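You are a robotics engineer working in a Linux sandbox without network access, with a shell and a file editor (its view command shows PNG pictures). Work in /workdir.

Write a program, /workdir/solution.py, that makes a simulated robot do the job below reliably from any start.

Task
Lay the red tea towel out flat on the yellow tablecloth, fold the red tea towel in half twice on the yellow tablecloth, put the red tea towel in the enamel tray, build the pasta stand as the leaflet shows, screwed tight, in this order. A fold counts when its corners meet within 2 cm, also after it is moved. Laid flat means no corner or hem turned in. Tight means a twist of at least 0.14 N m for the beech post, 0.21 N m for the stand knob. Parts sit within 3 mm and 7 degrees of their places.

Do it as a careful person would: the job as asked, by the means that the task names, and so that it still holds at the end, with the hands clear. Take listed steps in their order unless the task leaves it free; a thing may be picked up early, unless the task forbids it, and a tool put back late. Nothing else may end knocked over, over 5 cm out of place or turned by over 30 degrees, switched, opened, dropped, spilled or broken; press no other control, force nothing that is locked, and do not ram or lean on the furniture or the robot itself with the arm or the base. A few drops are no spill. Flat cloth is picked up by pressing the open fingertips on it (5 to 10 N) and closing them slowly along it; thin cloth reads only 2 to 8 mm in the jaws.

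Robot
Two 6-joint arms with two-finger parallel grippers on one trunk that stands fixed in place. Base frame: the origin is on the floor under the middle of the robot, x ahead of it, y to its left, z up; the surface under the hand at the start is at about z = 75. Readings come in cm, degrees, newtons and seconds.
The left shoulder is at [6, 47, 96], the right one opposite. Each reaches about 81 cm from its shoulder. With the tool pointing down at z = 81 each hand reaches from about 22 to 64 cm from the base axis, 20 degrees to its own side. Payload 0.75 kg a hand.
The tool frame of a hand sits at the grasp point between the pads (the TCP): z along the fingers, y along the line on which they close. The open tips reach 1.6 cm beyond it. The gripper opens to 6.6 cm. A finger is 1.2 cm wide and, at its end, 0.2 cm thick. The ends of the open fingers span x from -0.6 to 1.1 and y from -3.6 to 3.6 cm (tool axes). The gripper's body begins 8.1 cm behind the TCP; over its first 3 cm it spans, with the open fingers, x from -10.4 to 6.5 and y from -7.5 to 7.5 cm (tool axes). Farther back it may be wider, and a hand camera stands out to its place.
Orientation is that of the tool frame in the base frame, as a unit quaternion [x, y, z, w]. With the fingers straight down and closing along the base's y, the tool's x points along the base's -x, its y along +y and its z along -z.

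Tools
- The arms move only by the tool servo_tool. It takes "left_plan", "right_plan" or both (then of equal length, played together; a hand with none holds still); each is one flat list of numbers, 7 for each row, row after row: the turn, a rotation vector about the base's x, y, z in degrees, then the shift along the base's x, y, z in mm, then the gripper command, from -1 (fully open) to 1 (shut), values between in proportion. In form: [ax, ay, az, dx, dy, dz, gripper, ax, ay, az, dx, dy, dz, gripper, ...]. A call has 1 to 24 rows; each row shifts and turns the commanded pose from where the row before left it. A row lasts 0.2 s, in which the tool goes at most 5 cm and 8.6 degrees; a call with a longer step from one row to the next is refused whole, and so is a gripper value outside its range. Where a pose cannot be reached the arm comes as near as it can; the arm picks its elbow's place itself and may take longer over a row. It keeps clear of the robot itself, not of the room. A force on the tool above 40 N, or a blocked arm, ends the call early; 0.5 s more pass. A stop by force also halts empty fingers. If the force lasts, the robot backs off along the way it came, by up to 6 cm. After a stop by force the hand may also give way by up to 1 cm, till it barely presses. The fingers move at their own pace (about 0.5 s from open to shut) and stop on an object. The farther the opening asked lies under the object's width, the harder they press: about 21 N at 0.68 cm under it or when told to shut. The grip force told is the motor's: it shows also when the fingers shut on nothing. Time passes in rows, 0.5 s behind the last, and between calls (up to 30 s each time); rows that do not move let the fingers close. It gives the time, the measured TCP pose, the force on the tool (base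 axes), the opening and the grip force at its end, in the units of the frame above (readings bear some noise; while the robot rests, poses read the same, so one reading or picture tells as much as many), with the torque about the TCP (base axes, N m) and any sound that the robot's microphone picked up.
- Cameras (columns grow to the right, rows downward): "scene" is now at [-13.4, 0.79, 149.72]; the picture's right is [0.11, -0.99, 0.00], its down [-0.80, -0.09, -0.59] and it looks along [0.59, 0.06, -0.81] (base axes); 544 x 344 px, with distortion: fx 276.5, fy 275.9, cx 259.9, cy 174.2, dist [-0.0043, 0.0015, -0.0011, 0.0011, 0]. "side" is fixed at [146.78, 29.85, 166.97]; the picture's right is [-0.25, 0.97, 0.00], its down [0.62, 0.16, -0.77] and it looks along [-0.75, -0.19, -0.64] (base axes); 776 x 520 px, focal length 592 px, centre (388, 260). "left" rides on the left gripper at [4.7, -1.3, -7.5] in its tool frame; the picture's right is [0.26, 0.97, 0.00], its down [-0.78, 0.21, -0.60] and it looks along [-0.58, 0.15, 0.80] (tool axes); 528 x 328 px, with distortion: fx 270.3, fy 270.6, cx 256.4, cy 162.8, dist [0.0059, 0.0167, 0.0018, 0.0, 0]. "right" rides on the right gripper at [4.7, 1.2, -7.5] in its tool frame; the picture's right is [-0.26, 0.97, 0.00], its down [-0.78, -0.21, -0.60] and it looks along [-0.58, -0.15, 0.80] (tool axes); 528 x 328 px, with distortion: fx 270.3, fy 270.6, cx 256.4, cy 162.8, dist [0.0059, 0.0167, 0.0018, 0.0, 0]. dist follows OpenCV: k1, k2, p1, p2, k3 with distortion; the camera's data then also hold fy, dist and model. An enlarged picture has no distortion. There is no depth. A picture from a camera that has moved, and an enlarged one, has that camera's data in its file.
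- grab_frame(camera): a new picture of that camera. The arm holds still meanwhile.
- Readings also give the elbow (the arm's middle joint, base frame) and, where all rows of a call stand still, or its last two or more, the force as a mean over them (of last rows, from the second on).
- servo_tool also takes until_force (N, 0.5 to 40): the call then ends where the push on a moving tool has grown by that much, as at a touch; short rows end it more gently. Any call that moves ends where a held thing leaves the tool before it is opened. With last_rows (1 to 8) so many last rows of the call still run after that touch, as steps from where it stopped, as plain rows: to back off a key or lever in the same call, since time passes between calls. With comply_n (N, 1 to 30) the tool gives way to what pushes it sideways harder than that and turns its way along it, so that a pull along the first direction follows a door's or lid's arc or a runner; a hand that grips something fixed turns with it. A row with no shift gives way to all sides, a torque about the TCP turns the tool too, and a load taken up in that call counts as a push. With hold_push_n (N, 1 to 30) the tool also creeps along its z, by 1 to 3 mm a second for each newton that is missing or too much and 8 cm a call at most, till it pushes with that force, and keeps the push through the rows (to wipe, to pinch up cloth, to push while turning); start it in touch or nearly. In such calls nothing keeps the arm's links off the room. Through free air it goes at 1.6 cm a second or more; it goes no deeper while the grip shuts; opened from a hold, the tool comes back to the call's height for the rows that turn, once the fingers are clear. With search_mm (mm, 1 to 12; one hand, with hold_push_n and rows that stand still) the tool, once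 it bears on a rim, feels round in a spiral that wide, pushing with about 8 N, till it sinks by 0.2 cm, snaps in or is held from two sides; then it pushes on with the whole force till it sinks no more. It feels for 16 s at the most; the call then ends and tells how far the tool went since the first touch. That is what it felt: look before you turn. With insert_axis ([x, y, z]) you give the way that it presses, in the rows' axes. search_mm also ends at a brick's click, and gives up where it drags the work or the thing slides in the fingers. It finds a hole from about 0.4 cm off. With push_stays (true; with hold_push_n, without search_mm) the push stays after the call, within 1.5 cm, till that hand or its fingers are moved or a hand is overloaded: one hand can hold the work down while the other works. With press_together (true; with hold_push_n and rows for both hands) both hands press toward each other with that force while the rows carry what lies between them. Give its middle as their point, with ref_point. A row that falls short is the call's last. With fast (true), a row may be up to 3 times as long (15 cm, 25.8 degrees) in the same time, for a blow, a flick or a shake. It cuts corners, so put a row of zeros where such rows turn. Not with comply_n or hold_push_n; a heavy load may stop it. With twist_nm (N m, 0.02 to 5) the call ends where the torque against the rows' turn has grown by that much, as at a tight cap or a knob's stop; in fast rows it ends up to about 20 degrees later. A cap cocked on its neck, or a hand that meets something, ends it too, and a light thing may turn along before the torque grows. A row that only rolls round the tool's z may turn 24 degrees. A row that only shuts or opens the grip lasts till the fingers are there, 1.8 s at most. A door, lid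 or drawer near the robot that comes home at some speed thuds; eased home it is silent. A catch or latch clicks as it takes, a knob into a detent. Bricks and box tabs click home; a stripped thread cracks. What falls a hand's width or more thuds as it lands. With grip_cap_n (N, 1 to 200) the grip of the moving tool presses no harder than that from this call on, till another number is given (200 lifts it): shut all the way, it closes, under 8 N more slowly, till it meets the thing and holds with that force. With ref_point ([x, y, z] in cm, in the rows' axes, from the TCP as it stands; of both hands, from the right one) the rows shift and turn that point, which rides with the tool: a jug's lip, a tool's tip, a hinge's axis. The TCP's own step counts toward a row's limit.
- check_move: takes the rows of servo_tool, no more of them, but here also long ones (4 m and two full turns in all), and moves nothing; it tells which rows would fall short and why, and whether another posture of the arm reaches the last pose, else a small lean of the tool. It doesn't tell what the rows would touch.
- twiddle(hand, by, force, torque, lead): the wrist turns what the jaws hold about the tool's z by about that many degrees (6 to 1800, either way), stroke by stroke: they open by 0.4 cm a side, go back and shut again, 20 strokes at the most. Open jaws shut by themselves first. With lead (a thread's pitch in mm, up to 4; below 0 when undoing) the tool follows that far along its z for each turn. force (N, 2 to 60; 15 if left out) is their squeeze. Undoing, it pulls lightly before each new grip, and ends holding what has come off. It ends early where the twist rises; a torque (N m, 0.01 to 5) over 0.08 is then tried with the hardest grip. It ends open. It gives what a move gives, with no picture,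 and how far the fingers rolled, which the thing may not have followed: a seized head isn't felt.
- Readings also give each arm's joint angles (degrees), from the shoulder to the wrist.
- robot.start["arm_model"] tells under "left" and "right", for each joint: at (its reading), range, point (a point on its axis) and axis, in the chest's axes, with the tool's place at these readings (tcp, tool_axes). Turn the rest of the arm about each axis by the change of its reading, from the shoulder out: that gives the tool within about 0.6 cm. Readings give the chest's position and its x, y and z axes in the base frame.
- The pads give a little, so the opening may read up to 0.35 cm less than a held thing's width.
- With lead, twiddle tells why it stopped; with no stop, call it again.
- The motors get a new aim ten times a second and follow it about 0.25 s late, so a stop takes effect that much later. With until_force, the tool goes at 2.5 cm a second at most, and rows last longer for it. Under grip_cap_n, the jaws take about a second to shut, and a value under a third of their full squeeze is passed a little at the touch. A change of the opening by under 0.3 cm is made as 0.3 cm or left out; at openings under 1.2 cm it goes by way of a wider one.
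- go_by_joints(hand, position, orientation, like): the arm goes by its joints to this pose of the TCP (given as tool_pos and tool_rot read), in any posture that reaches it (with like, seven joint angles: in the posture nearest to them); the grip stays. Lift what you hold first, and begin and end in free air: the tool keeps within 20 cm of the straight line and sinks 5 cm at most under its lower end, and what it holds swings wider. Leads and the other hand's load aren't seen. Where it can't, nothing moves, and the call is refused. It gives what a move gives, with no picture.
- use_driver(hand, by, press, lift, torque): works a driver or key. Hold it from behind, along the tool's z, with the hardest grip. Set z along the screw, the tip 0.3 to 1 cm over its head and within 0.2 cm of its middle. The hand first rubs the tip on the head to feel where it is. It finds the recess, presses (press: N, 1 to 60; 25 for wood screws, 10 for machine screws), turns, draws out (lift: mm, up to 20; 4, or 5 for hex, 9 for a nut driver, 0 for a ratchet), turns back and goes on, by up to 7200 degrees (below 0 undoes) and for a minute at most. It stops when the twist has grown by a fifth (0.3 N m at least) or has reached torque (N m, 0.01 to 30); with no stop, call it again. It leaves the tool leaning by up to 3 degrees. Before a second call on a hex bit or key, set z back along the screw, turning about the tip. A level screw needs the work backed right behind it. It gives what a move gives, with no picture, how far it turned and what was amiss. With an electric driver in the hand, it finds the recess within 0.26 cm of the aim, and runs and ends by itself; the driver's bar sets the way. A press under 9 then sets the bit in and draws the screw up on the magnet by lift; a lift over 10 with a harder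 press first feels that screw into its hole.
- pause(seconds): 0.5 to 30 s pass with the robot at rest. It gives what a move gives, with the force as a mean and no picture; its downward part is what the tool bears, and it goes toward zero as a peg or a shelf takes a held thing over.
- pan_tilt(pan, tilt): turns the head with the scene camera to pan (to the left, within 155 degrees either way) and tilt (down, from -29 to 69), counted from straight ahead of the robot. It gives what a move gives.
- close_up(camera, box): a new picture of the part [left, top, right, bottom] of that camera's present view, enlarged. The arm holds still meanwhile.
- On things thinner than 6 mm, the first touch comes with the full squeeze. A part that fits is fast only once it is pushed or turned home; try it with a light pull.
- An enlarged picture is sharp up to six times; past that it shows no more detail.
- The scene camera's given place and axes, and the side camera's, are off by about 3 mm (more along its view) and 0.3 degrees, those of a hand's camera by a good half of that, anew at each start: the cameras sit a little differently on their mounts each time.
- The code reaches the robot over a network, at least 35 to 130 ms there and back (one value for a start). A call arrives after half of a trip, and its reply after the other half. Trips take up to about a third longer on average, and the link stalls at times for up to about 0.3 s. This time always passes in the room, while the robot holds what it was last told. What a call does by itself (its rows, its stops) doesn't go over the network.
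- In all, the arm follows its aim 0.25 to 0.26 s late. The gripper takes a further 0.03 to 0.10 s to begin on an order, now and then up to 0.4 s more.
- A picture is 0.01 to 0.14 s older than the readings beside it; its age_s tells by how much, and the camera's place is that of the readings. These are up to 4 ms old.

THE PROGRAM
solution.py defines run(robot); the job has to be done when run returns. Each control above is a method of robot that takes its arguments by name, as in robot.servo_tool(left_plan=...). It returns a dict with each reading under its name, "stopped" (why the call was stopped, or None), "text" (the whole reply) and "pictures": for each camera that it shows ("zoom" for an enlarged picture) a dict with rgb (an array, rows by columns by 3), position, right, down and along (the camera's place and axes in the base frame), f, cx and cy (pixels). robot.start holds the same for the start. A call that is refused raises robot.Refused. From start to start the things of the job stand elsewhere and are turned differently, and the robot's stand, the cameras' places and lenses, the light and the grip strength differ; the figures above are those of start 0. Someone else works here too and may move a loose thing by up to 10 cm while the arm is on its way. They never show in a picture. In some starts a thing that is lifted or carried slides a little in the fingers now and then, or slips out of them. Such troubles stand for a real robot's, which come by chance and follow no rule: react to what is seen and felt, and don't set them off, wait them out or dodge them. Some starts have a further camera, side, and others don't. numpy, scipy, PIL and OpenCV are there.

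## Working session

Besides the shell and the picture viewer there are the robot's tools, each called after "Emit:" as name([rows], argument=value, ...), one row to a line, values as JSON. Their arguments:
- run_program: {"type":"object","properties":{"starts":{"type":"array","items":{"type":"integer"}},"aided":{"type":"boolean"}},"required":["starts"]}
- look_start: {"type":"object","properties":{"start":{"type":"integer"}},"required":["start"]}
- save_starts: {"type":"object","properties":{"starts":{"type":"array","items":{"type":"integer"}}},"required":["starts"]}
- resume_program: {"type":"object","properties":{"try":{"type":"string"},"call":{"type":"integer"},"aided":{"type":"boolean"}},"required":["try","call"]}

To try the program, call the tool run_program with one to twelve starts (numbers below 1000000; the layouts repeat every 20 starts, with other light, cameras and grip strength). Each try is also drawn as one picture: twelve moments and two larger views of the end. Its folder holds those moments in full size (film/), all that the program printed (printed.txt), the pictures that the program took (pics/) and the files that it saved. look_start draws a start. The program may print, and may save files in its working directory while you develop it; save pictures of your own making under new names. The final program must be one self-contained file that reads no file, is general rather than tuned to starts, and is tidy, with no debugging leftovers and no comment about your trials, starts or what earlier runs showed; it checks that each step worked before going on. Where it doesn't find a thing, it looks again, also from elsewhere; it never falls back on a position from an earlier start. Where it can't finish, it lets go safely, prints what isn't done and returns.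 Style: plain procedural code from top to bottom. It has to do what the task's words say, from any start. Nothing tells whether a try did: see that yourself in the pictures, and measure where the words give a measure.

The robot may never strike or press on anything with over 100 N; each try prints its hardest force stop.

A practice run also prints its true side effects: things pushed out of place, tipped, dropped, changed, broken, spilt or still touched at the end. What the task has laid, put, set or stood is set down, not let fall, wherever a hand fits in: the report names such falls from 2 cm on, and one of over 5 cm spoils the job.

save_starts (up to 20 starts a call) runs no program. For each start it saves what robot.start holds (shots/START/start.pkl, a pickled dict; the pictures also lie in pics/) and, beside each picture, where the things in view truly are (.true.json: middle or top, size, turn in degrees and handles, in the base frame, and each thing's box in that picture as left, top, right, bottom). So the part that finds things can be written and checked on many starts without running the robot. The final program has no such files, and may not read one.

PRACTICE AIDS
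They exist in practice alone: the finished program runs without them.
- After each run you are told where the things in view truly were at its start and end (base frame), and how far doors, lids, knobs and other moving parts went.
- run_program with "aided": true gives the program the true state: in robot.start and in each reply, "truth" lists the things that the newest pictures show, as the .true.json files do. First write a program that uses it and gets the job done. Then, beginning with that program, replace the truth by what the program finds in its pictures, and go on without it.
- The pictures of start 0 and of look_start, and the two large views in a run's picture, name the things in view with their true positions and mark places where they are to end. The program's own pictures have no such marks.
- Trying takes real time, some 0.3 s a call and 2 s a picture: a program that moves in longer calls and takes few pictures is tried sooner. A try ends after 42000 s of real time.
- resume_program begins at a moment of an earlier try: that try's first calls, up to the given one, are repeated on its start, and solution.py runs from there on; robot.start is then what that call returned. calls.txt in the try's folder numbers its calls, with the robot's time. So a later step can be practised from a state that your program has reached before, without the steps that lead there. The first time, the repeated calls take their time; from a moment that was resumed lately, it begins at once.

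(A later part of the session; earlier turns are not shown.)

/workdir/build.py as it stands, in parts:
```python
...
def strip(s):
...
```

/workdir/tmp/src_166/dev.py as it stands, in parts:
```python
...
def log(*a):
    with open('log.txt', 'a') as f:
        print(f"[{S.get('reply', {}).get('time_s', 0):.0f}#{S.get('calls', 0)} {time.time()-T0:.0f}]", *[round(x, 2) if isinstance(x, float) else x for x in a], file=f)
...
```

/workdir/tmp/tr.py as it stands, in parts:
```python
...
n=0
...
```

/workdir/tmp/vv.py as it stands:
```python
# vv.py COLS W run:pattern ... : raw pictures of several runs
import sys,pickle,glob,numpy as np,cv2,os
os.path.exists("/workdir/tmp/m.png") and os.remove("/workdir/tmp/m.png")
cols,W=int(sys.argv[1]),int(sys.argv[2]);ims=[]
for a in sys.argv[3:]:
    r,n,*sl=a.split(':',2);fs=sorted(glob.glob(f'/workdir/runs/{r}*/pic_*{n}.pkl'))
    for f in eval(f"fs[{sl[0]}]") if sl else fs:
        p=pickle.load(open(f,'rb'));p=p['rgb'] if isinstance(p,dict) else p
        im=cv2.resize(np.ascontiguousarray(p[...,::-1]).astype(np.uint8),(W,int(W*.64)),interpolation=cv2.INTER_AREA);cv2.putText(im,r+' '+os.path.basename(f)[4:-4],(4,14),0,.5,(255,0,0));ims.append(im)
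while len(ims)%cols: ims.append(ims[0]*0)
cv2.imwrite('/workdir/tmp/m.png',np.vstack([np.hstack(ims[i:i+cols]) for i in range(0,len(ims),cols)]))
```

```bash
cd /workdir && cat > tmp/j2.py <<'E'
import sys,glob,re,numpy as np
def nums(s): return np.array([float(x) for x in re.findall(r'-?\d+\.?\d*(?:e[-+]\d+)?',s)])
f=lambda a:' '.join('%4.1f'%x for x in a)
for run in sys.argv[1:]:
  for d in sorted(glob.glob(f'/workdir/runs/{run}_start*')):
    o=[];sw=[]
    for l in open(d+'/log.txt'):
        t=l.split('] ',1)[-1].strip()
        if 'checkpoint towel' in t: break
        if 'checkpoint drawn2' in t: o=[];sw=[]
        if t.startswith('SWING'): n=nums(t); sw=[n[1],n[5]]
        if t.startswith('OVERLAP 2'): x=nums(t)[1:]; o.append('s%4.1f o%4.1f in %s z %s'%(x[0],x[1],f(x[4:6]-x[2]),f(x[12:14]-x[10])))
        elif t.startswith('JOGGED'): o.append('J')
    if o and sw: print(d[-3:],f(sw),' | '.join(o))
E
python3 tmp/j2.py 164 165 167
```

```text
320  8.7  0.4 s 1.3 o 0.5 in -0.7  1.0 z  0.9  2.2 | s 0.7 o 0.3 in -0.8  0.1 z  0.4  1.8
321  8.8  0.3 s 1.5 o 0.4 in -0.2  1.1 z  1.7  1.5 | s 0.6 o 0.1 in  0.7  0.1 z  1.5  1.7
327  8.5  0.5 s 2.0 o 0.4 in -0.4  1.6 z  0.9  0.7 | s 0.9 o-0.2 in -0.4  0.8 z  0.6  1.1
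332  9.0  0.4 s 0.7 o 0.4 in -0.7  0.2 z  0.3  0.9 | s 0.4 o 0.2 in -0.8 -0.1 z  0.2  1.0
333  9.8 -0.2 s 3.3 o 1.1 in  0.4  5.2 z  0.0  0.5 | s 3.0 o 0.6 in  0.4  4.8 z  0.0  0.5 | s-0.0 o 0.4 in -0.2  4.4 z  0.0  0.6
334  8.2  0.5 s 2.5 o 0.0 in  0.5  3.3 z  1.9  0.7 | s 1.5 o-0.2 in  0.2  1.9 z  0.6  0.3 | s 1.4 o-0.2 in  0.1  1.9 z  0.3  0.3
335  8.9  0.4 s 1.0 o 0.2 in -0.4  1.1 z  0.8  1.5 | s 0.9 o 0.2 in -0.3  1.0 z  0.4  1.6 | s 0.5 o 0.0 in -0.4  0.6 z  0.6  1.6
336  8.7  0.4 s 1.4 o 0.5 in -0.2  1.4 z  0.8  1.2 | s 0.7 o 0.0 in -0.1  0.6 z  0.5  1.2
337  8.9  0.2 s 1.9 o 1.1 in -1.3  1.3 z  0.2  2.1 | s 0.9 o 0.4 in -1.3  0.9 z  0.1  1.9 | s 0.8 o 0.4 in -1.2  0.8 z  0.1  1.9
338  8.9  0.2 s 0.8 o 0.3 in -0.2  1.2 z  0.5  1.1 | s 0.6 o 0.2 in -0.3  1.0 z  0.2  1.2
339  8.7  0.3 s 0.9 o-0.2 in  0.6  1.9 z  1.2  1.5 | s 0.5 o-0.2 in  0.3  1.3 z  0.7  1.5
340  9.7  0.4 s 1.5 o 0.8 in -1.7  1.1 z  0.3  2.1 | s 0.7 o 0.4 in -1.5 -0.2 z  0.1  1.2
341  8.6  0.2 s 0.4 o 0.1 in -0.9  0.8 z  0.0  1.9 | s 0.3 o 0.1 in -0.9  0.6 z  0.0  1.8
343  9.1  0.5 s 1.1 o 0.6 in -0.9  1.4 z  0.4  2.1 | s 0.4 o 0.0 in -1.0  0.6 z  0.2  1.9
344  8.3  0.3 s 1.3 o 0.6 in -0.5  1.0 z  0.7  1.6 | s 0.6 o 0.2 in -0.6  0.4 z  0.5  1.6
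345  9.3  0.4 s 1.1 o 0.6 in -0.5  0.9 z  0.5  0.4 | s 0.5 o 0.2 in -0.5  0.1 z  0.3  0.5
346  9.4  0.1 s 0.5 o 0.0 in -0.9  0.3 z  0.8  1.1 | s 0.5 o 0.0 in -0.9  0.3 z  0.8  1.1
352  9.2  0.5 s 1.3 o 0.4 in -1.1  1.8 z  0.7  2.4 | s 1.1 o 0.4 in -1.1  1.1 z  0.2  2.3 | s 0.7 o 0.0 in -1.0  0.7 z  0.2  2.2
353  8.4  0.0 s 0.9 o 0.3 in -1.7 -0.5 z  0.5  1.0 | s 0.6 o 0.2 in -1.9 -1.1 z  0.1  1.2
354  9.2  0.2 s 1.0 o 0.5 in -0.4  0.9 z  0.6  2.0 | s 0.7 o 0.3 in -0.4  0.7 z  0.2  1.9
357  8.9  0.2 s 1.1 o 0.2 in -0.1  1.0 z  0.7  0.6 | s 0.5 o-0.0 in -0.1  0.6 z  0.5  1.2
358  8.9  0.5 s 1.1 o 0.2 in -0.3  1.4 z  0.7  1.1 | s 0.5 o 0.0 in -0.2  0.7 z  0.7  1.2
380  7.9  0.0 s 1.4 o 0.1 in  1.1  2.4 z  0.1  1.4 | s 0.6 o-0.3 in  0.6  1.5 z  0.3  1.3
382  8.7  0.2 s 0.6 o 0.2 in -0.3  0.3 z  0.6  0.4 | s 0.5 o 0.2 in -0.3  0.3 z  0.6  0.4
384  8.4  0.3 s 1.2 o 0.1 in  0.1  1.2 z  0.1 -0.6 | s 0.4 o-0.3 in  0.2  0.5 z  0.1  0.1
385  8.8  0.4 s 1.4 o 0.1 in -0.1  1.9 z  0.7  0.4 | s 0.6 o-0.2 in -0.2  0.9 z  0.2  0.5
387  9.0  0.4 s 1.5 o 0.3 in -0.1  1.8 z  0.4  0.5 | s 0.3 o-0.2 in -0.2  0.7 z  0.3  1.2
393  9.0  0.3 s 0.6 o 0.0 in -0.1  0.7 z  0.7  0.3 | s 0.7 o 0.2 in -0.1  0.7 z  0.7  0.3
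395  9.5  0.3 s 1.6 o 0.4 in -0.4  1.6 z  0.3  1.3 | s 1.2 o 0.2 in -0.6  1.0 z  0.4  1.5 | s 1.1 o 0.2 in -0.5  0.8 z  0.4  1.5
396  8.2  0.2 s 0.6 o 0.6 in  0.1  0.4 z  1.5  1.1 | s 0.4 o 0.2 in  0.1  0.4 z  1.5  1.2
397  8.3  0.4 s 0.7 o-0.1 in  0.0  0.9 z  0.4  1.0 | s 0.5 o-0.1 in -0.1  0.8 z  0.4  1.0
398  8.3  0.4 s 1.5 o 0.0 in  0.2  2.6 z  0.6  1.7 | s 0.5 o-0.2 in -0.1  1.4 z  0.5  1.7
399 10.4  0.2 s 1.7 o 1.2 in -1.9  0.8 z  1.2  2.1 | s 0.7 o 0.6 in -2.0 -0.3 z  0.3  1.9
```

```bash
cd /workdir && cat src/dev.py src/x.py src/t7.py; for r in 167_start399 164_start337 165_start352 165_start340; do echo $r; grep -E "checkpoint even2" -A32 runs/$r/log.txt | grep -E "checkpoint|overhang|before|round|lamped|CLAMPED|HANGS|CARRIED|IN |SIDE" | cut -c1-210; done
```

```text
import pickle, base64, zlib, traceback, time
np.set_printoptions(precision=2, suppress=True, linewidth=200)
T0 = time.time()
def log(*a):
    with open('log.txt', 'a') as f:
        print(f"[{S.get('reply', {}).get('time_s', 0):.0f}#{S.get('calls', 0)} {time.time()-T0:.0f}]", *[round(x, 2) if isinstance(x, float) else x for x in a], file=f)
def lean_copy(x):
    if isinstance(x, dict):
        return {k: lean_copy(v) for k, v in x.items() if k not in ('robot', 'pictures', 'truth') and not isinstance(k, tuple) and not (k == 'rgb' and 'eye' in x)}
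    if isinstance(x, list): return [lean_copy(v) for v in x]
    return x
def checkpoint(name):
    pickle.dump(lean_copy(S), open(f'cp_{name}.pkl', 'wb')); log('checkpoint', name)
def dump(name, x):
    pickle.dump(x, open(name + '.pkl', 'wb'))
LIMIT = 900
_call = call
def call(name, **args):
    if time.time() - T0 > LIMIT: checkpoint('limit'); raise RuntimeError('time limit')
    r = _call(name, **args)
    S['calls'] = S.get('calls', 0) + 1
    if 'truth' in r: S['truth'] = r['truth']
    if r.get('stopped'): log('  stopped:', name, str(r['stopped'])[:150])
    return r
def truth(name=None):
    t = S['truth']; t = t['things'] if isinstance(t, dict) else t
    return t if name is None else next((o for o in t if name in o['name']), None)
def resume(robot):
    if not STATE: return False
    S.clear(); S.update(pickle.loads(zlib.decompress(base64.b64decode(STATE)))); S['robot'] = robot
    S.setdefault('held', {}); S.setdefault('built', []); S.setdefault('filled', []); S.setdefault('strays', set()); S.setdefault('misled', {}); S.setdefault('aim', {h: forward(h, S['q'][h] + S['slack'][h])[1] for h in HANDS})
    return True
def keep(name, pic):
    dump(f"pic_{S['calls']:04d}_{name}", {k: v for k, v in pic.items() if not isinstance(k, tuple)})
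    return pic
_look = look
def look(camera, *a, **k):
    return keep(camera, _look(camera, *a, **k))
_follow = follow
def follow(ways, *a, **k):
    before = {h: (S['q'][h].copy(), S['slack'][h].copy()) for h in ways}
    r = _follow(ways, *a, **k)
    with open('moves.pkl', 'ab') as f:
        pickle.dump((S['calls'], before, {h: np.array(w) for h, w in ways.items()}, {h: (S['q'][h], S['slack'][h], S['force'][h], r[h + '_moment']) for h in ways}, k), f)
    return r
def text2(r):
    for l in r['text'].split('\n'):
        if any(k in l.lower() for k in ('sound', 'click', 'crack', 'thud', 'heard')): log('   |', l[:200])
def begin(robot, hands=HANDS):
    if resume(robot): return
    setup(robot); mount_cameras(robot.start); survey()
    log({k: v[0] for k, v in S['parts'].items()})
    for hand in hands:
        r = calibrate(hand, VIEWS[hand]); log(hand, len(r) // 6, S['errors'][hand], float(np.sqrt((r ** 2).mean())))
        park(hand)
    checkpoint('cal')
OFF = vec(0.4, 0.25, 0)
def tc():
    t = truth('tea towel'); c = np.array(t['own_corners'])[[1, 2, 3, 0]] + OFF
    return c
def tw(name, seen=None, side=False):
    if side: sv(name)
    try:
        t = truth('tea towel'); c = tc()
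        log(name, *[' '.join(f'{v:.1f}' for v in p) + ' |' for p in c], 'open', t['lies_open'], 'top', t['top_z'], '' if seen is None else 'seen ' + ' '.join('-' if p is None else '(%.1f %.1f)' % tuple((p[0] if isinstance(p, tuple) else p)[:2]) for p in seen))
    except Exception as e: log(name, 'no truth', seen)
def errs(name, pairs=((0, 1), (3, 2), (0, 3), (1, 2), (0, 2), (1, 3))):
    t = tc(); log('   ERR', name, *[f"{a}{b}:{np.linalg.norm(t[a] - t[b]):.1f}({(t[a] - t[b])[0]:.1f},{(t[a] - t[b])[1]:.1f})" for a, b in pairs])
def sv(name):
    if not S.get('noside'):
        try: dump(f"pic_{S['calls']+1:04d}_{name}_s", call('close_up', camera='side', box=[330, 130, 690, 371])['pictures']['zoom']['rgb'])
        except Exception as e: log(e)
def hs(name=''):
    log('   ', name, *[f"{h} {tips(h).round(1)} t{np.degrees(pose(h)[1][2, 1]):.2f} o{S['opening'][h]} F{S['force'][h].round(1)}" for h in S.get('hs', HANDS)])
def fresh(robot):
    old = pickle.loads(zlib.decompress(base64.b64decode(STATE)))
    setup(robot); mount_cameras(robot.start)
    for k in ('errors', 'mount', 'parts'): S[k] = old[k]
    follow(lines({'left': [(shoulder('left') + vec(27, 12, 3), tool(20))], 'right': [(shoulder('right') + vec(22, 33, 3), tool(50))]}, 4.5)); point_head(8, 50)
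def again(robot, calls):
    # resume at any call: calibration from the stored state, readings from robot.start
    resume(robot); note(robot.start); S['calls'] = calls
    for h in HANDS:
        S['slack'][h] = np.zeros(6); S['grip'][h] = 0 if S['opening'][h] < 1.5 else S['opening'][h]
def tp(name):
    if name == 'rod':
        h = truth('hub'); rods = [o for o in S['truth'] if 'rod' in o['name'] and o['centre'][2] > 80]
        return h and log('   rods', *[f"{bearing(vec(*o['centre']) - h['centre']):.0f}:{ROD + FACE - apart(o['centre'], h['centre']):.2f}/{o['tilt']}" for o in rods])
    for o in S['truth']:
        if name in o['name']: log('   true', o['name'], np.array(o['centre']) + OFF, {k: v for k, v in o.items() if k not in ('name', 'centre', 'size', 'box')})
def sz(name, p, r=15):
    try:
        c = prepared(call('grab_frame', camera='side')['pictures']['side']) if 'side' not in S['lens'] else S['lens']['side']
        S['lens']['side'] = c; u = project(c, p); w = max(r * c['f'] / norm(p - c['eye']), 44)
        dump(f"pic_{S['calls']+1:04d}_{name}_s", call('close_up', camera='side', box=[int(u[0] - 1.49 * w), int(u[1] - w), int(u[0] + 1.49 * w), int(u[1] + w)])['pictures']['zoom']['rgb'])
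    except Exception as e: log(e)
def text(r): log('   |', ' '.join(l for l in r['text'].split('\n') if not any(k in l for k in ('_tool_', 'elbow', 'joint', 'chest', 'head pan', 'time_s', 'right_')))[:600])
def errs(name):
    t = tc(); d = {(a, b): t[a] - t[b] for a, b in ((0, 1), (3, 2), (0, 3), (1, 2), (0, 2), (1, 3))}
    d = {k: v for k, v in d.items() if norm(v) < 12}; w = max([norm(v) for v in d.values()] + [0]); name += " W%.1f" % w; d = {k: v for k, v in d.items() if len(d) < 6 or k[0] == 0}
    if d: log('   ERR', name, *[f"{a}{b}:{norm(v):.1f}({v[0]:.1f},{v[1]:.1f},{v[2]:.1f})" for (a, b), v in d.items()])
def film(*names):
    global tw
    tw0 = tw
    def tw(name, *a):
        tw0(name, *a)
        if name in names: look('scene', box_corners((18, 42), (11, 47), (TABLE - 3, TABLE + 3)))
import os
try: START = int(os.getcwd().split('start')[-1])
except ValueError: START = 0
def peek(on):
    if on: look('left')
def views(corner, yaw):
    # the corner stack from two sides
    for a in (-50, -110):
        R = tool(yaw + a); p = at_height(corner, TABLE + 6.5) + 0.0 * heading(yaw + a)
        travel({'left': fingertips('left', p, 5, yaw + a, 0)}, TABLE + 7, opening=OPEN); look('left'); tw('before')
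_run = run
def run(robot):
    try: _run(robot)
    except Exception as e: log('CRASH', traceback.format_exc() if 'time limit' not in str(e) else e); print('CRASH', str(e)[:80])
_tp = tp
def tp(name):
    _tp(name)
    if name in ('rod', 'knob'):
        try:
            t = [truth(n)['yaw'] for n in ('foot', 'post', 'hub', 'knob')]; log('   TURNS', *[round(wrap(b - a)) for a, b in zip(t, t[1:])])
        except Exception as e: log('   TURNS ?', repr(e)[:40], truth('knob') and list(truth('knob')))
LIMIT = 4800
K = START % 20
def quiet(f):
    def g(*a, **k):
        try: return f(*a, **k)
        except (KeyError, TypeError, IndexError): pass
    return g
errs, tp = quiet(errs), quiet(tp)
_see_layers = see_layers
@quiet
def log_overlap(c, short, over, inward, beside, fold):
    log('layers %d short %4.1f over %4.1f' % (fold, short, over))
    t = tc(); t = t[np.sort(np.argsort(np.linalg.norm(t - c, axis=1))[:2 * fold])]
    if fold == 1: t = t[np.argsort(t[:, 2])]
    log('OVERLAP %d short %4.1f over %4.1f' % (fold, short, over), 'in', ((t - c) @ inward).round(1), 'side', ((t - c) @ beside).round(1), 'z', (t - c)[:, 2].round(1), 'W%.1f' % max(norm(a - b) for a in t for b in t))
def see_layers(corner, inward, beside, fold):
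    r = _see_layers(corner, inward, beside, fold)
    log_overlap(*r, inward, beside, fold)
    return r
167_start399
[528#295 1481] checkpoint even2
[537#301 1491] SIDE 76.0 76.1
[540#303 1494] overhang 76.1 tip [26.84 31.44 75.  ] yaw 96 [ 0.75 47.09  0.  ]
[563#314 1577] overhang 76.1 tip [31.3  79.09 75.  ] yaw 62 [-0.97  0.75  0.  ]
[568#315 1582]     before left [25.9 77.3 74.1] t-53.42 o6.57 F[-1.1 -5.1  4.5] right [ 26.4 -11.9  93.7] t-0.99 o0.0 F[ 2.3  5.9 -0.6]
[568#316 1583] before 31.4 78.7 73.6 | 31.9 79.3 74.2 | 29.6 79.8 74.0 | 31.1 79.7 76.6 | open 0.27 top 78.3 
[571#317 1586]     round left [32.1 77.  74.8] t-53.59 o6.57 F[ 0.5  1.6 -3.2] right [ 26.4 -11.9  93.7] t-0.99 o0.0 F[2.6 5.5 0.3]
[571#318 1587] round 31.4 78.7 73.6 | 31.9 79.3 74.2 | 29.6 79.8 74.0 | 31.1 79.7 76.6 | open 0.27 top 78.3 
[576#320 1604]     clamped left [32.3 77.3 75.2] t-53.72 o0.53 F[ 0.5  2.2 -0.1] right [ 26.4 -11.9  93.7] t-0.99 o0.0 F[ 3.6  5.8 -0.1]
[576#321 1604]    ERR CLAMPED W2.5 01:0.6(-0.5,-0.4,0.1) 03:1.4(0.8,-0.9,-0.7) 02:2.2(1.8,-1.1,-0.5)
[583#323 1629]    ERR HANGS W2.5 01:0.5(-0.4,-0.2,-0.2) 03:1.4(0.9,0.2,-1.0) 02:2.2(1.8,-0.3,-1.3)
[591#326 1657]    ERR CARRIED W2.6 01:0.6(-0.4,-0.4,-0.3) 03:1.4(0.7,0.4,-1.1) 02:2.3(1.8,0.3,-1.4)
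[596#327 1670]    ERR CARRIED W2.7 01:0.5(-0.4,-0.3,-0.2) 03:1.3(0.7,0.5,-1.0) 02:2.4(1.9,0.6,-1.3)
[599#328 1683]    ERR CARRIED W2.6 01:0.5(-0.3,-0.3,-0.3) 03:1.4(0.8,0.4,-1.1) 02:2.4(1.6,0.8,-1.6)
164_start337
[521#302 1156] checkpoint even2
[529#308 1165] overhang 71.4 tip [26.97 24.67 75.  ] yaw 101 [-0.1  48.84  0.  ]
[555#319 1242] overhang 71.4 tip [29.27 74.41 75.  ] yaw 68 [0.13 0.63 0.  ]
[559#320 1245]     before left [23.8 72.9 74.5] t-53.80 o6.58 F[-1.5 -5.3  4.4] right [ 25.7 -12.   93.3] t-1.29 o0.0 F[ 1.7  3.  -1.2]
[559#321 1246] before 28.8 74.5 73.6 | 28.9 74.7 73.8 | 27.4 74.8 73.8 | 29.1 75.5 75.1 | open 0.27 top 77.2 
[562#322 1248]     round left [30.  72.1 74.7] t-53.59 o6.58 F[-2.7 -4.8  2.8] right [ 25.7 -12.   93.3] t-1.29 o0.0 F[ 2.8  3.3 -1.7]
[562#323 1249] round 28.8 74.5 73.6 | 28.9 74.7 73.8 | 27.4 74.8 73.8 | 29.1 75.5 75.1 | open 0.27 top 77.2 
[567#325 1262]     clamped left [30.2 72.1 74.9] t-53.71 o0.85 F[-0.5 -1.5  9.7] right [ 25.7 -12.   93.3] t-1.29 o0.0 F[ 1.9  3.2 -1.1]
[567#326 1262]    ERR CLAMPED W1.8 01:0.3(0.1,-0.3,-0.1) 03:0.9(-0.1,-0.8,-0.3) 02:1.8(1.6,-0.6,-0.5)
[574#328 1282]    ERR HANGS W1.9 01:0.3(0.0,0.1,-0.3) 03:0.8(-0.1,0.2,-0.8) 02:1.9(1.6,0.4,-1.0)
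[582#331 1314]    ERR CARRIED W1.9 01:0.3(0.0,0.0,-0.3) 03:0.8(-0.1,0.1,-0.8) 02:1.9(1.4,0.8,-1.0)
[586#332 1326]    ERR CARRIED W1.9 01:0.3(0.0,0.0,-0.3) 03:0.8(-0.2,0.0,-0.8) 02:1.9(1.4,0.8,-1.0)
[590#333 1339]    ERR CARRIED W2.0 01:0.3(0.1,0.0,-0.3) 03:0.7(-0.1,0.0,-0.7) 02:2.0(1.5,0.9,-1.0)
165_start352
[636#361 1312] checkpoint even2
[646#367 1323] SIDE 76.0 76.3
[648#369 1325] overhang 76.3 tip [27.21 31.38 75.  ] yaw 92 [-0.15 47.59  0.  ]
[673#380 1400] overhang 76.3 tip [29.69 79.37 75.  ] yaw 64 [-0.34  0.65  0.  ]
[678#381 1404]     before left [24.5 77.9 74.7] t-53.32 o6.59 F[-0.2 -6.5  3.3] right [ 26.6 -12.4  93.9] t-1.09 o0.0 F[ 4.   4.5 -0.4]
[678#382 1404] before 30.7 79.5 72.8 | 31.0 80.2 73.9 | 29.1 79.3 74.2 | 31.2 79.8 77.0 | open 0.28 top 77.4 
[680#383 1406]     round left [30.3 77.  74.8] t-53.64 o6.59 F[-2.9 -5.5  4.5] right [ 26.6 -12.4  93.9] t-1.09 o0.0 F[2.9 4.4 0.1]
[680#384 1407] round 30.7 79.5 72.8 | 31.0 80.2 73.9 | 29.1 79.3 74.2 | 31.2 79.8 77.0 | open 0.28 top 77.4 
[686#386 1426]     clamped left [30.7 77.1 74.9] t-53.92 o0.86 F[-0.6 -0.7 10.4] right [ 26.6 -12.4  93.9] t-1.09 o0.0 F[ 3.5  5.3 -0.7]
[686#387 1426]    ERR CLAMPED W2.1 01:0.2(-0.1,-0.2,0.0) 03:1.2(0.4,-0.2,-1.1) 02:1.9(1.7,0.3,-0.9)
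[692#389 1443]    ERR HANGS W2.2 01:0.1(-0.1,0.0,-0.1) 03:1.0(0.6,0.7,-0.4) 02:2.2(2.0,0.8,-0.2)
[701#392 1466]    ERR CARRIED W2.2 01:0.3(-0.2,0.0,-0.2) 03:0.9(0.1,0.8,-0.5) 02:2.1(1.4,1.5,-0.3)
[705#393 1477]    ERR CARRIED W2.1 01:0.1(-0.1,0.0,-0.1) 03:0.9(0.2,0.8,-0.4) 02:2.1(1.4,1.5,-0.3)
[709#394 1489]    ERR CARRIED W2.2 01:0.2(-0.1,-0.1,-0.1) 03:0.9(0.2,0.8,-0.4) 02:2.1(1.4,1.5,-0.3)
165_start340
[609#346 1352] checkpoint even2
[618#352 1363] SIDE 77.0 77.1
[621#354 1366] overhang 77.1 tip [29.29 33.27 75.  ] yaw 85 [-0.51 46.87  0.  ]
[644#365 1421] overhang 77.1 tip [30.91 80.33 75.  ] yaw 66 [-0.53  0.45  0.  ]
[649#366 1425]     before left [25.7 78.7 74.3] t-53.53 o6.56 F[-0.3 -5.9  4.7] right [ 26.3 -11.2  93.4] t-0.75 o0.0 F[ 3.4  6.2 -0.1]
[649#367 1425] before 30.1 79.0 72.1 | 30.1 79.8 73.7 | 28.3 79.8 73.8 | 30.2 81.0 74.7 | open 0.28 top 78.2 
[651#368 1427]     round left [31.5 77.9 74.8] t-53.63 o6.56 F[-0.1  1.2 -4.3] right [ 26.3 -11.2  93.4] t-0.75 o0.0 F[ 4.3  5.  -0.5]
[651#369 1428] round 30.1 79.0 72.1 | 30.1 79.8 73.7 | 28.3 79.8 73.8 | 30.2 81.0 74.7 | open 0.28 top 78.2 
[657#371 1446]     clamped left [31.8 78.1 75.3] t-53.69 o0.53 F[0.8 1.3 0.4] right [ 26.3 -11.2  93.4] t-0.75 o0.0 F[ 3.5  5.7 -0.4]
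[657#372 1447]    ERR CLAMPED W2.7 01:0.9(0.8,-0.1,-0.4) 03:1.7(0.9,-1.2,-0.7) 02:2.7(2.4,-0.2,-1.3)
[663#374 1468]    ERR HANGS W2.8 01:0.9(0.7,0.3,-0.4) 03:1.7(0.8,0.2,-1.5) 02:2.8(2.5,0.6,-1.0)
[672#377 1495]    ERR CARRIED W2.8 01:0.9(0.7,0.5,-0.4) 03:1.6(0.7,0.4,-1.4) 02:2.8(2.3,1.3,-1.0)
[676#378 1513]    ERR CARRIED W2.7 01:0.9(0.6,0.5,-0.4) 03:1.6(0.7,0.3,-1.4) 02:2.7(2.3,1.2,-0.9)
[680#379 1530]    ERR CARRIED W2.8 01:0.9(0.7,0.5,-0.3) 03:1.6(0.7,0.4,-1.4) 02:2.8(2.3,1.3,-0.9)
```

```bash
cd /workdir && for r in 164_start337:302 165_start352:361 165_start340:346 167_start399:295; do d=${r%:*}; n=${r#*:}; ls runs/$d | grep pic_ | awk -F_ -v n=$n '$2+0>=n-45 && $2+0<=n+40' | sed 's/pic_//;s/.pkl//' | tr '\n' ' '; echo; done
```

```text
0322_scene 0323_scene 0325_left 0327_left 0331_left 0333_left 0343_left 0345_left 0349_left 0351_left 0361_left 0363_scene 0365_left 0367_left 0369_scene 0371_scene 0380_left 0382_left 0384_left 0387_left 0390_scene 0398_in_s 0400_scene 0401_scene 
0301_scene 0304_scene 0306_scene 0308_scene 0310_scene 0316_scene 0318_scene 0325_scene 0326_scene 0328_left 0330_left 0334_left 0336_left 0346_left 0348_scene 0350_left 0352_left 0354_scene 0356_scene 0365_left 0367_left 0369_left 0372_left 0375_scene 0383_in_s 0385_scene 0386_scene 
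0250_scene 0252_scene 0255_scene 0258_scene 0264_scene 0266_scene 0274_scene 0275_scene 0277_left 0279_left 0283_left 0285_left 0295_left 0297_scene 0299_left 0301_left 0303_scene 0305_scene 0314_left 0316_left 0318_left 0321_left 0324_scene 0332_in_s 0334_scene 0335_scene 
```

```bash
cd /workdir && python3 tmp/vv.py 3 600 165_start352:0325_left 165_start352:0361_left 165_start352:0382_left 165_start340:0328_left 165_start340:0346_left 165_start340:0367_left 167_start399:0277_left 167_start399:0295_left 167_start399:0316_left 165_start352:0398_in_s 165_start340:0383_in_s 167_start399:0332_in_s
```

```text
(no output)
```

View /workdir/tmp/m.png

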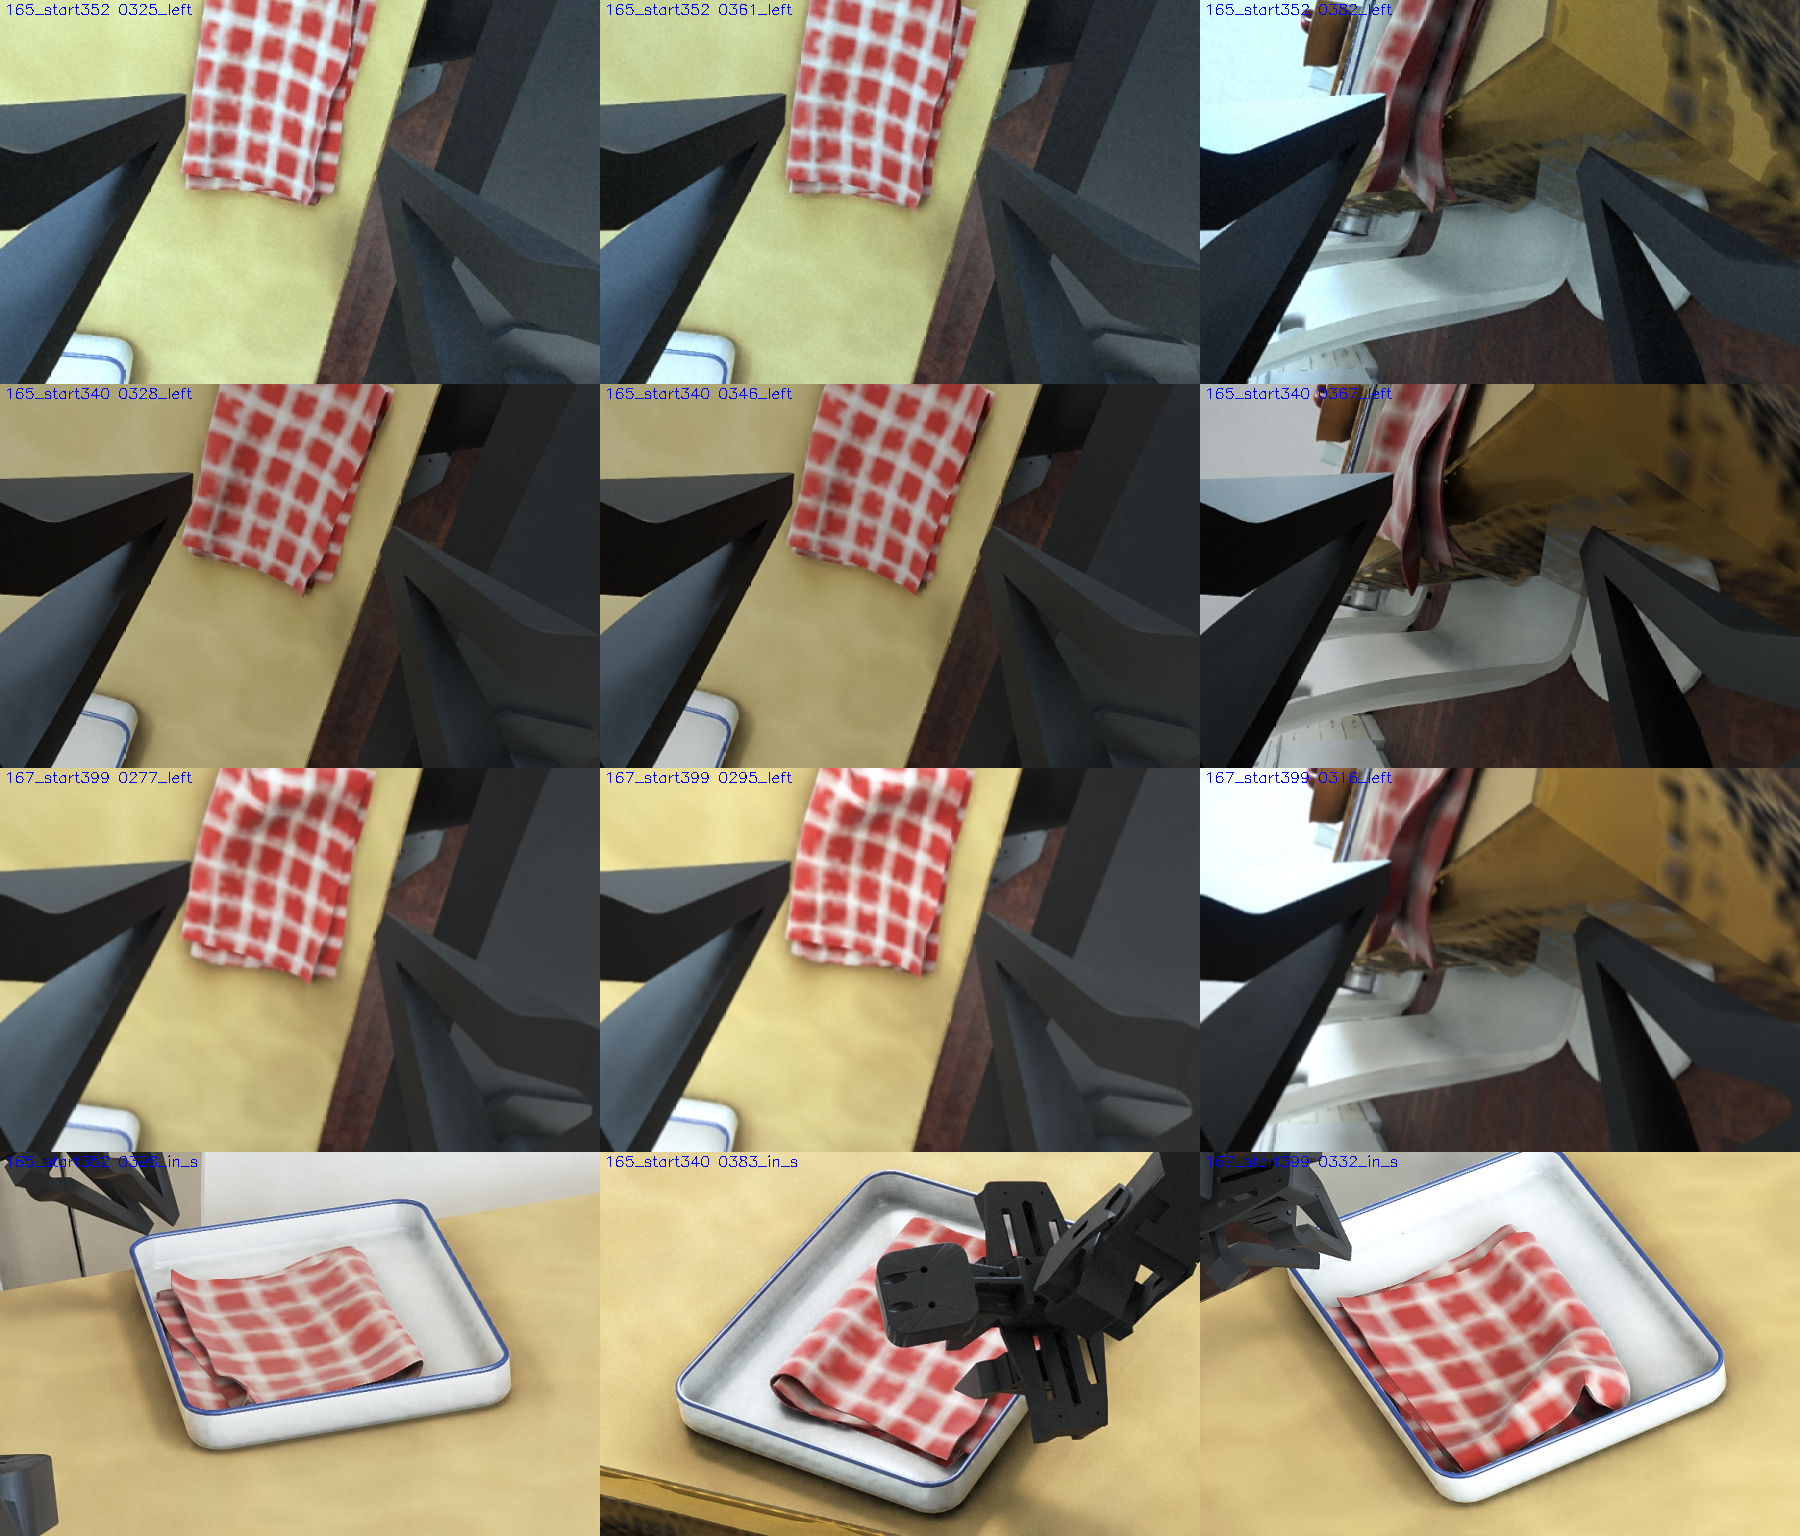

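```bash
cd /workdir
cat > tmp/r2.py <<'E'
import sys,glob,re,numpy as np
def nums(s): return np.array([float(x) for x in re.findall(r'-?\d+\.?\d*(?:e[-+]\d+)?',s)])
f=lambda a:' '.join('%4.1f'%x for x in a)
rows=[]
for run in sys.argv[1:]:
  for d in sorted(glob.glob(f'/workdir/runs/{run}_start*')):
    o=[];sw=[];st=0;op=None;sh=None
    for l in open(d+'/log.txt'):
        t=l.split('] ',1)[-1].strip()
        if 'checkpoint towel' in t: break
        if 'checkpoint even1' in t: st=0
        if 'STEPPED' in t: st+=1
        if t.startswith('drawn left'): op=float(re.findall(r' o([\d.]+)',t)[0])
        if t.startswith('shut left'): sh=float(re.findall(r' o([\d.]+)',t)[0])
        if 'checkpoint drawn2' in t: o=[];sw=[]
        if t.startswith('SWING'): sw.append(nums(t))
        if t.startswith('OVERLAP 2'): o.append(nums(t)[1:])
    if o and sw:
        a,b=o[0],o[-1]
        row=[sw[-1][1],sw[-1][7],sw[0][5],sw[-1][5],a[4]-a[2],a[5]-a[2],b[4]-b[2],b[5]-b[2]]
        rows.append((row,d[-3:],st,sh,op,sw))
for row,n,st,sh,op,sw in sorted(rows): print(n,st,sh,op,f(row),'|',' ; '.join('%.1f/%.1f e%.1f x%.1f/%.1f'%(s[0],s[1],s[3],s[4],s[5]) for s in sw))
a=np.array([r[0] for r in rows if r[1] not in('333','334')]);np.set_printoptions(precision=2,suppress=True,linewidth=200)
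print(a.mean(0),a.std(0))
for k in (4,5,6,7):
    for j in (0,1):
        p=np.polyfit(a[:,j],a[:,k],1);print(k,j,p,(a[:,k]-np.polyval(p,a[:,j])).std().round(2))
E
python3 tmp/r2.py 164 165 167
```

```text
380 0 0.66 0.3  7.9  6.3  0.8  0.0  1.1  2.4  0.6  1.5 | 7.7/7.7 e0.0 x0.9/0.8 ; 8.5/7.9 e-0.3 x0.5/0.0
334 0 0.61 0.31  8.2  5.8  0.8  0.5  0.5  3.3  0.1  1.9 | 7.7/7.7 e-0.1 x0.6/0.8 ; 8.2/8.2 e0.0 x0.2/0.5
396 0 1.09 0.31  8.2  5.7  0.3  0.2  0.1  0.4  0.1  0.4 | 7.7/7.7 e-0.1 x1.3/0.3 ; 8.4/7.7 e0.0 x1.2/0.5 ; 8.8/8.2 e-0.0 x0.7/0.4 ; 9.4/8.2 e0.0 x0.5/0.2
397 0 0.5 0.29  8.3  5.8  0.5  0.4  0.0  0.9 -0.1  0.8 | 7.7/7.7 e0.0 x0.6/0.5 ; 8.7/8.3 e0.0 x0.2/0.4
344 0 0.49 0.48  8.3  5.8  0.6  0.3 -0.5  1.0 -0.6  0.4 | 7.7/7.7 e-0.1 x0.7/0.6 ; 8.1/8.3 e0.0 x0.5/0.3
398 0 0.52 0.29  8.3  5.7  0.8  0.4  0.2  2.6 -0.1  1.4 | 7.7/7.7 e-0.1 x0.5/0.8 ; 8.3/8.3 e0.1 x0.3/0.4
384 0 0.49 0.42  8.4  5.7  0.7  0.3  0.1  1.2  0.2  0.5 | 7.7/7.7 e-0.2 x0.6/0.7 ; 8.2/8.4 e0.0 x0.3/0.3
353 0 0.7 0.43  8.4  5.5  0.4  0.0 -1.7 -0.5 -1.9 -1.1 | 7.7/7.7 e0.2 x1.2/0.4 ; 7.7/8.4 e0.0 x0.9/-0.0 ; 8.4/8.4 e-0.0 x0.5/0.0
327 0 0.69 0.65  8.5  5.5  0.9  0.5 -0.4  1.6 -0.4  0.8 | 7.7/7.7 e-0.1 x0.8/0.9 ; 8.2/8.5 e0.1 x0.2/0.5
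341 0 0.53 0.28  8.6  5.3  0.9  0.2 -0.9  0.8 -0.9  0.6 | 7.7/7.7 e0.3 x1.3/0.9 ; 8.2/8.6 e-0.0 x1.1/0.4 ; 8.9/8.6 e-0.1 x0.7/0.4 ; 9.5/8.6 e0.0 x0.6/0.4 ; 10.2/8.6 e-0.0 x0.4/0.2
336 1 1.2 0.33  8.7  5.4  0.7  0.4 -0.2  1.4 -0.1  0.6 | 7.7/7.7 e-0.0 x1.4/0.7 ; 8.4/8.1 e0.0 x0.9/0.8 ; 9.0/8.7 e0.0 x0.5/0.4
339 0 1.1 0.37  8.7  5.3  1.0  0.3  0.6  1.9  0.3  1.3 | 7.7/7.7 e-0.1 x1.4/1.0 ; 8.3/8.1 e0.0 x1.0/0.8 ; 8.7/8.7 e0.0 x0.6/0.5 ; 9.2/8.7 e0.0 x0.3/0.3
320 0 0.69 0.59  8.7  5.2  0.7  0.4 -0.7  1.0 -0.8  0.1 | 7.7/7.7 e0.3 x-0.0/0.7 ; 7.7/8.7 e0.1 x0.1/0.4
382 0 0.81 0.45  8.7  5.5  1.1  0.2 -0.3  0.3 -0.3  0.3 | 7.7/7.7 e-0.3 x1.8/1.1 ; 8.7/8.0 e0.0 x0.7/0.5 ; 9.2/8.7 e0.0 x0.4/0.2
385 0 0.74 0.43  8.8  5.2  0.8  0.4 -0.1  1.9 -0.2  0.9 | 7.7/7.7 e0.1 x1.2/0.8 ; 8.5/8.4 e-0.0 x0.8/0.7 ; 8.8/8.8 e0.0 x0.2/0.4
321 0 0.78 0.44  8.8  5.1  1.1  0.3 -0.2  1.1  0.7  0.1 | 7.7/7.7 e0.0 x1.2/1.1 ; 8.4/8.4 e0.0 x0.9/0.7 ; 8.8/8.8 e0.0 x0.6/0.4 ; 9.3/8.8 e0.0 x0.4/0.3
335 0 0.85 0.61  8.9  5.0  1.0  0.4 -0.4  1.1 -0.4  0.6 | 7.7/7.7 e0.0 x1.0/1.0 ; 8.4/8.5 e-0.0 x0.6/0.9 ; 9.0/8.9 e0.1 x-0.0/0.4
358 0 0.34 0.31  8.9  5.1  1.1  0.5 -0.3  1.4 -0.2  0.7 | 7.7/7.7 e-0.0 x0.8/1.1 ; 8.4/8.4 e-0.0 x0.5/0.8 ; 8.9/8.9 e0.0 x0.2/0.5
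337 0 0.62 0.3  8.9  5.1  0.7  0.2 -1.3  1.3 -1.2  0.8 | 7.7/7.7 e-0.1 x1.4/0.7 ; 8.0/8.3 e0.1 x1.1/0.5 ; 8.8/8.9 e0.1 x0.5/0.2
357 0 0.82 0.42  8.9  5.0  0.9  0.2 -0.1  1.0 -0.1  0.6 | 7.7/7.7 e0.1 x1.5/0.9 ; 8.2/8.4 e0.1 x1.0/0.6 ; 8.7/8.9 e0.0 x0.4/0.2
338 0 0.66 0.49  8.9  5.0  1.4  0.2 -0.2  1.2 -0.3  1.0 | 7.7/7.7 e-0.1 x1.5/1.4 ; 8.6/8.4 e0.0 x1.1/0.8 ; 9.2/8.9 e-0.0 x0.6/0.2 ; 9.8/8.9 e0.0 x0.4/0.2
393 0 0.82 0.43  9.0  5.1  0.8  0.3 -0.1  0.7 -0.1  0.7 | 7.7/7.7 e0.1 x1.0/0.8 ; 8.3/8.4 e0.0 x0.4/0.6 ; 8.3/9.0 e-0.0 x0.6/0.4 ; 9.0/9.0 e-0.0 x0.2/0.3
332 0 0.65 0.4  9.0  5.0  1.0  0.4 -0.7  0.2 -0.8 -0.1 | 7.7/7.7 e0.1 x1.7/1.0 ; 8.6/8.5 e0.0 x1.1/0.8 ; 9.1/9.0 e0.0 x0.7/0.4 ; 9.4/9.0 e0.1 x0.3/0.4
387 0 0.96 0.29  9.0  5.1  1.1  0.4 -0.1  1.8 -0.2  0.7 | 7.7/7.7 e0.0 x1.0/1.1 ; 8.2/8.4 e-0.0 x1.0/0.7 ; 8.6/9.0 e-0.0 x0.4/0.4
343 0 1.07 0.29  9.1  5.2  0.7  0.5 -0.9  1.4 -1.0  0.6 | 7.7/7.7 e0.1 x1.0/0.7 ; 8.3/8.3 e-0.0 x0.6/0.7 ; 8.9/9.1 e-0.0 x0.1/0.5
352 0 0.78 0.47  9.2  4.9  1.1  0.5 -1.1  1.8 -1.0  0.7 | 7.7/7.7 e0.2 x1.1/1.1 ; 7.7/8.7 e0.1 x0.9/0.8 ; 8.1/9.2 e-0.1 x0.5/0.5
354 0 0.74 0.63  9.2  4.8  0.9  0.2 -0.4  0.9 -0.4  0.7 | 7.7/7.7 e0.3 x1.4/0.9 ; 8.3/8.7 e-0.0 x0.8/0.5 ; 8.8/9.2 e0.0 x0.3/0.2
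345 0 0.29 0.29  9.3  4.8  1.5  0.4 -0.5  0.9 -0.5  0.1 | 7.7/7.7 e0.2 x1.5/1.5 ; 8.1/8.6 e0.0 x0.6/0.7 ; 8.9/9.3 e-0.0 x0.2/0.4
346 0 0.75 0.36  9.4  4.5  1.3  0.1 -0.9  0.3 -0.9  0.3 | 7.7/7.7 e-0.1 x1.4/1.3 ; 8.5/8.3 e0.0 x0.6/0.9 ; 9.1/9.0 e0.1 x0.3/0.6 ; 9.1/9.4 e0.1 x0.6/0.1
395 0 0.53 0.36  9.5  4.4  1.4  0.3 -0.4  1.6 -0.5  0.8 | 7.7/7.7 e-0.0 x0.3/1.4 ; 7.7/8.5 e0.0 x0.7/1.2 ; 8.2/9.0 e0.0 x0.4/0.8 ; 8.2/9.5 e-0.0 x0.3/0.3
340 1 1.16 0.24  9.7  4.3  1.3  0.4 -1.7  1.1 -1.5 -0.2 | 7.7/7.7 e0.1 x0.3/1.3 ; 7.7/8.6 e-0.0 x0.6/1.1 ; 8.2/9.0 e0.0 x0.4/0.7 ; 8.2/9.7 e0.1 x0.4/0.4
333 0 0.53 0.27  9.8  3.5  1.2 -0.2  0.4  5.2 -0.2  4.4 | 7.7/7.7 e-0.5 x2.0/1.2 ; 7.6/8.0 e-0.1 x1.5/0.9 ; 8.2/8.6 e-0.1 x1.4/0.6 ; 8.8/9.1 e-0.4 x0.8/0.8 ; 9.6/9.3 e-0.0 x0.3/0.6 ; 9.6/9.8 e0.7 x0.2/-0.2
399 0 0.89 0.43 10.4  3.7  1.5  0.2 -1.9  0.8 -2.0 -0.3 | 7.7/7.7 e0.0 x1.1/1.5 ; 7.9/8.6 e0.1 x0.5/0.9 ; 7.9/9.3 e0.0 x0.1/1.0 ; 7.9/9.8 e-0.1 x-0.4/0.8 ; 7.9/10.4 e-0.0 x-0.0/0.2
[ 8.85  5.15  0.94  0.31 -0.45  1.15 -0.47  0.53] [0.48 0.51 0.29 0.13 0.64 0.64 0.62 0.51]
4 0 [-0.84  6.95] 0.49
4 1 [ 0.79 -4.51] 0.5
5 0 [-0.22  3.05] 0.63
5 1 [ 0.24 -0.08] 0.63
6 0 [-0.73  5.98] 0.51
6 1 [ 0.67 -3.93] 0.52
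7 0 [-0.38  3.91] 0.48
7 1 [ 0.37 -1.37] 0.48
```

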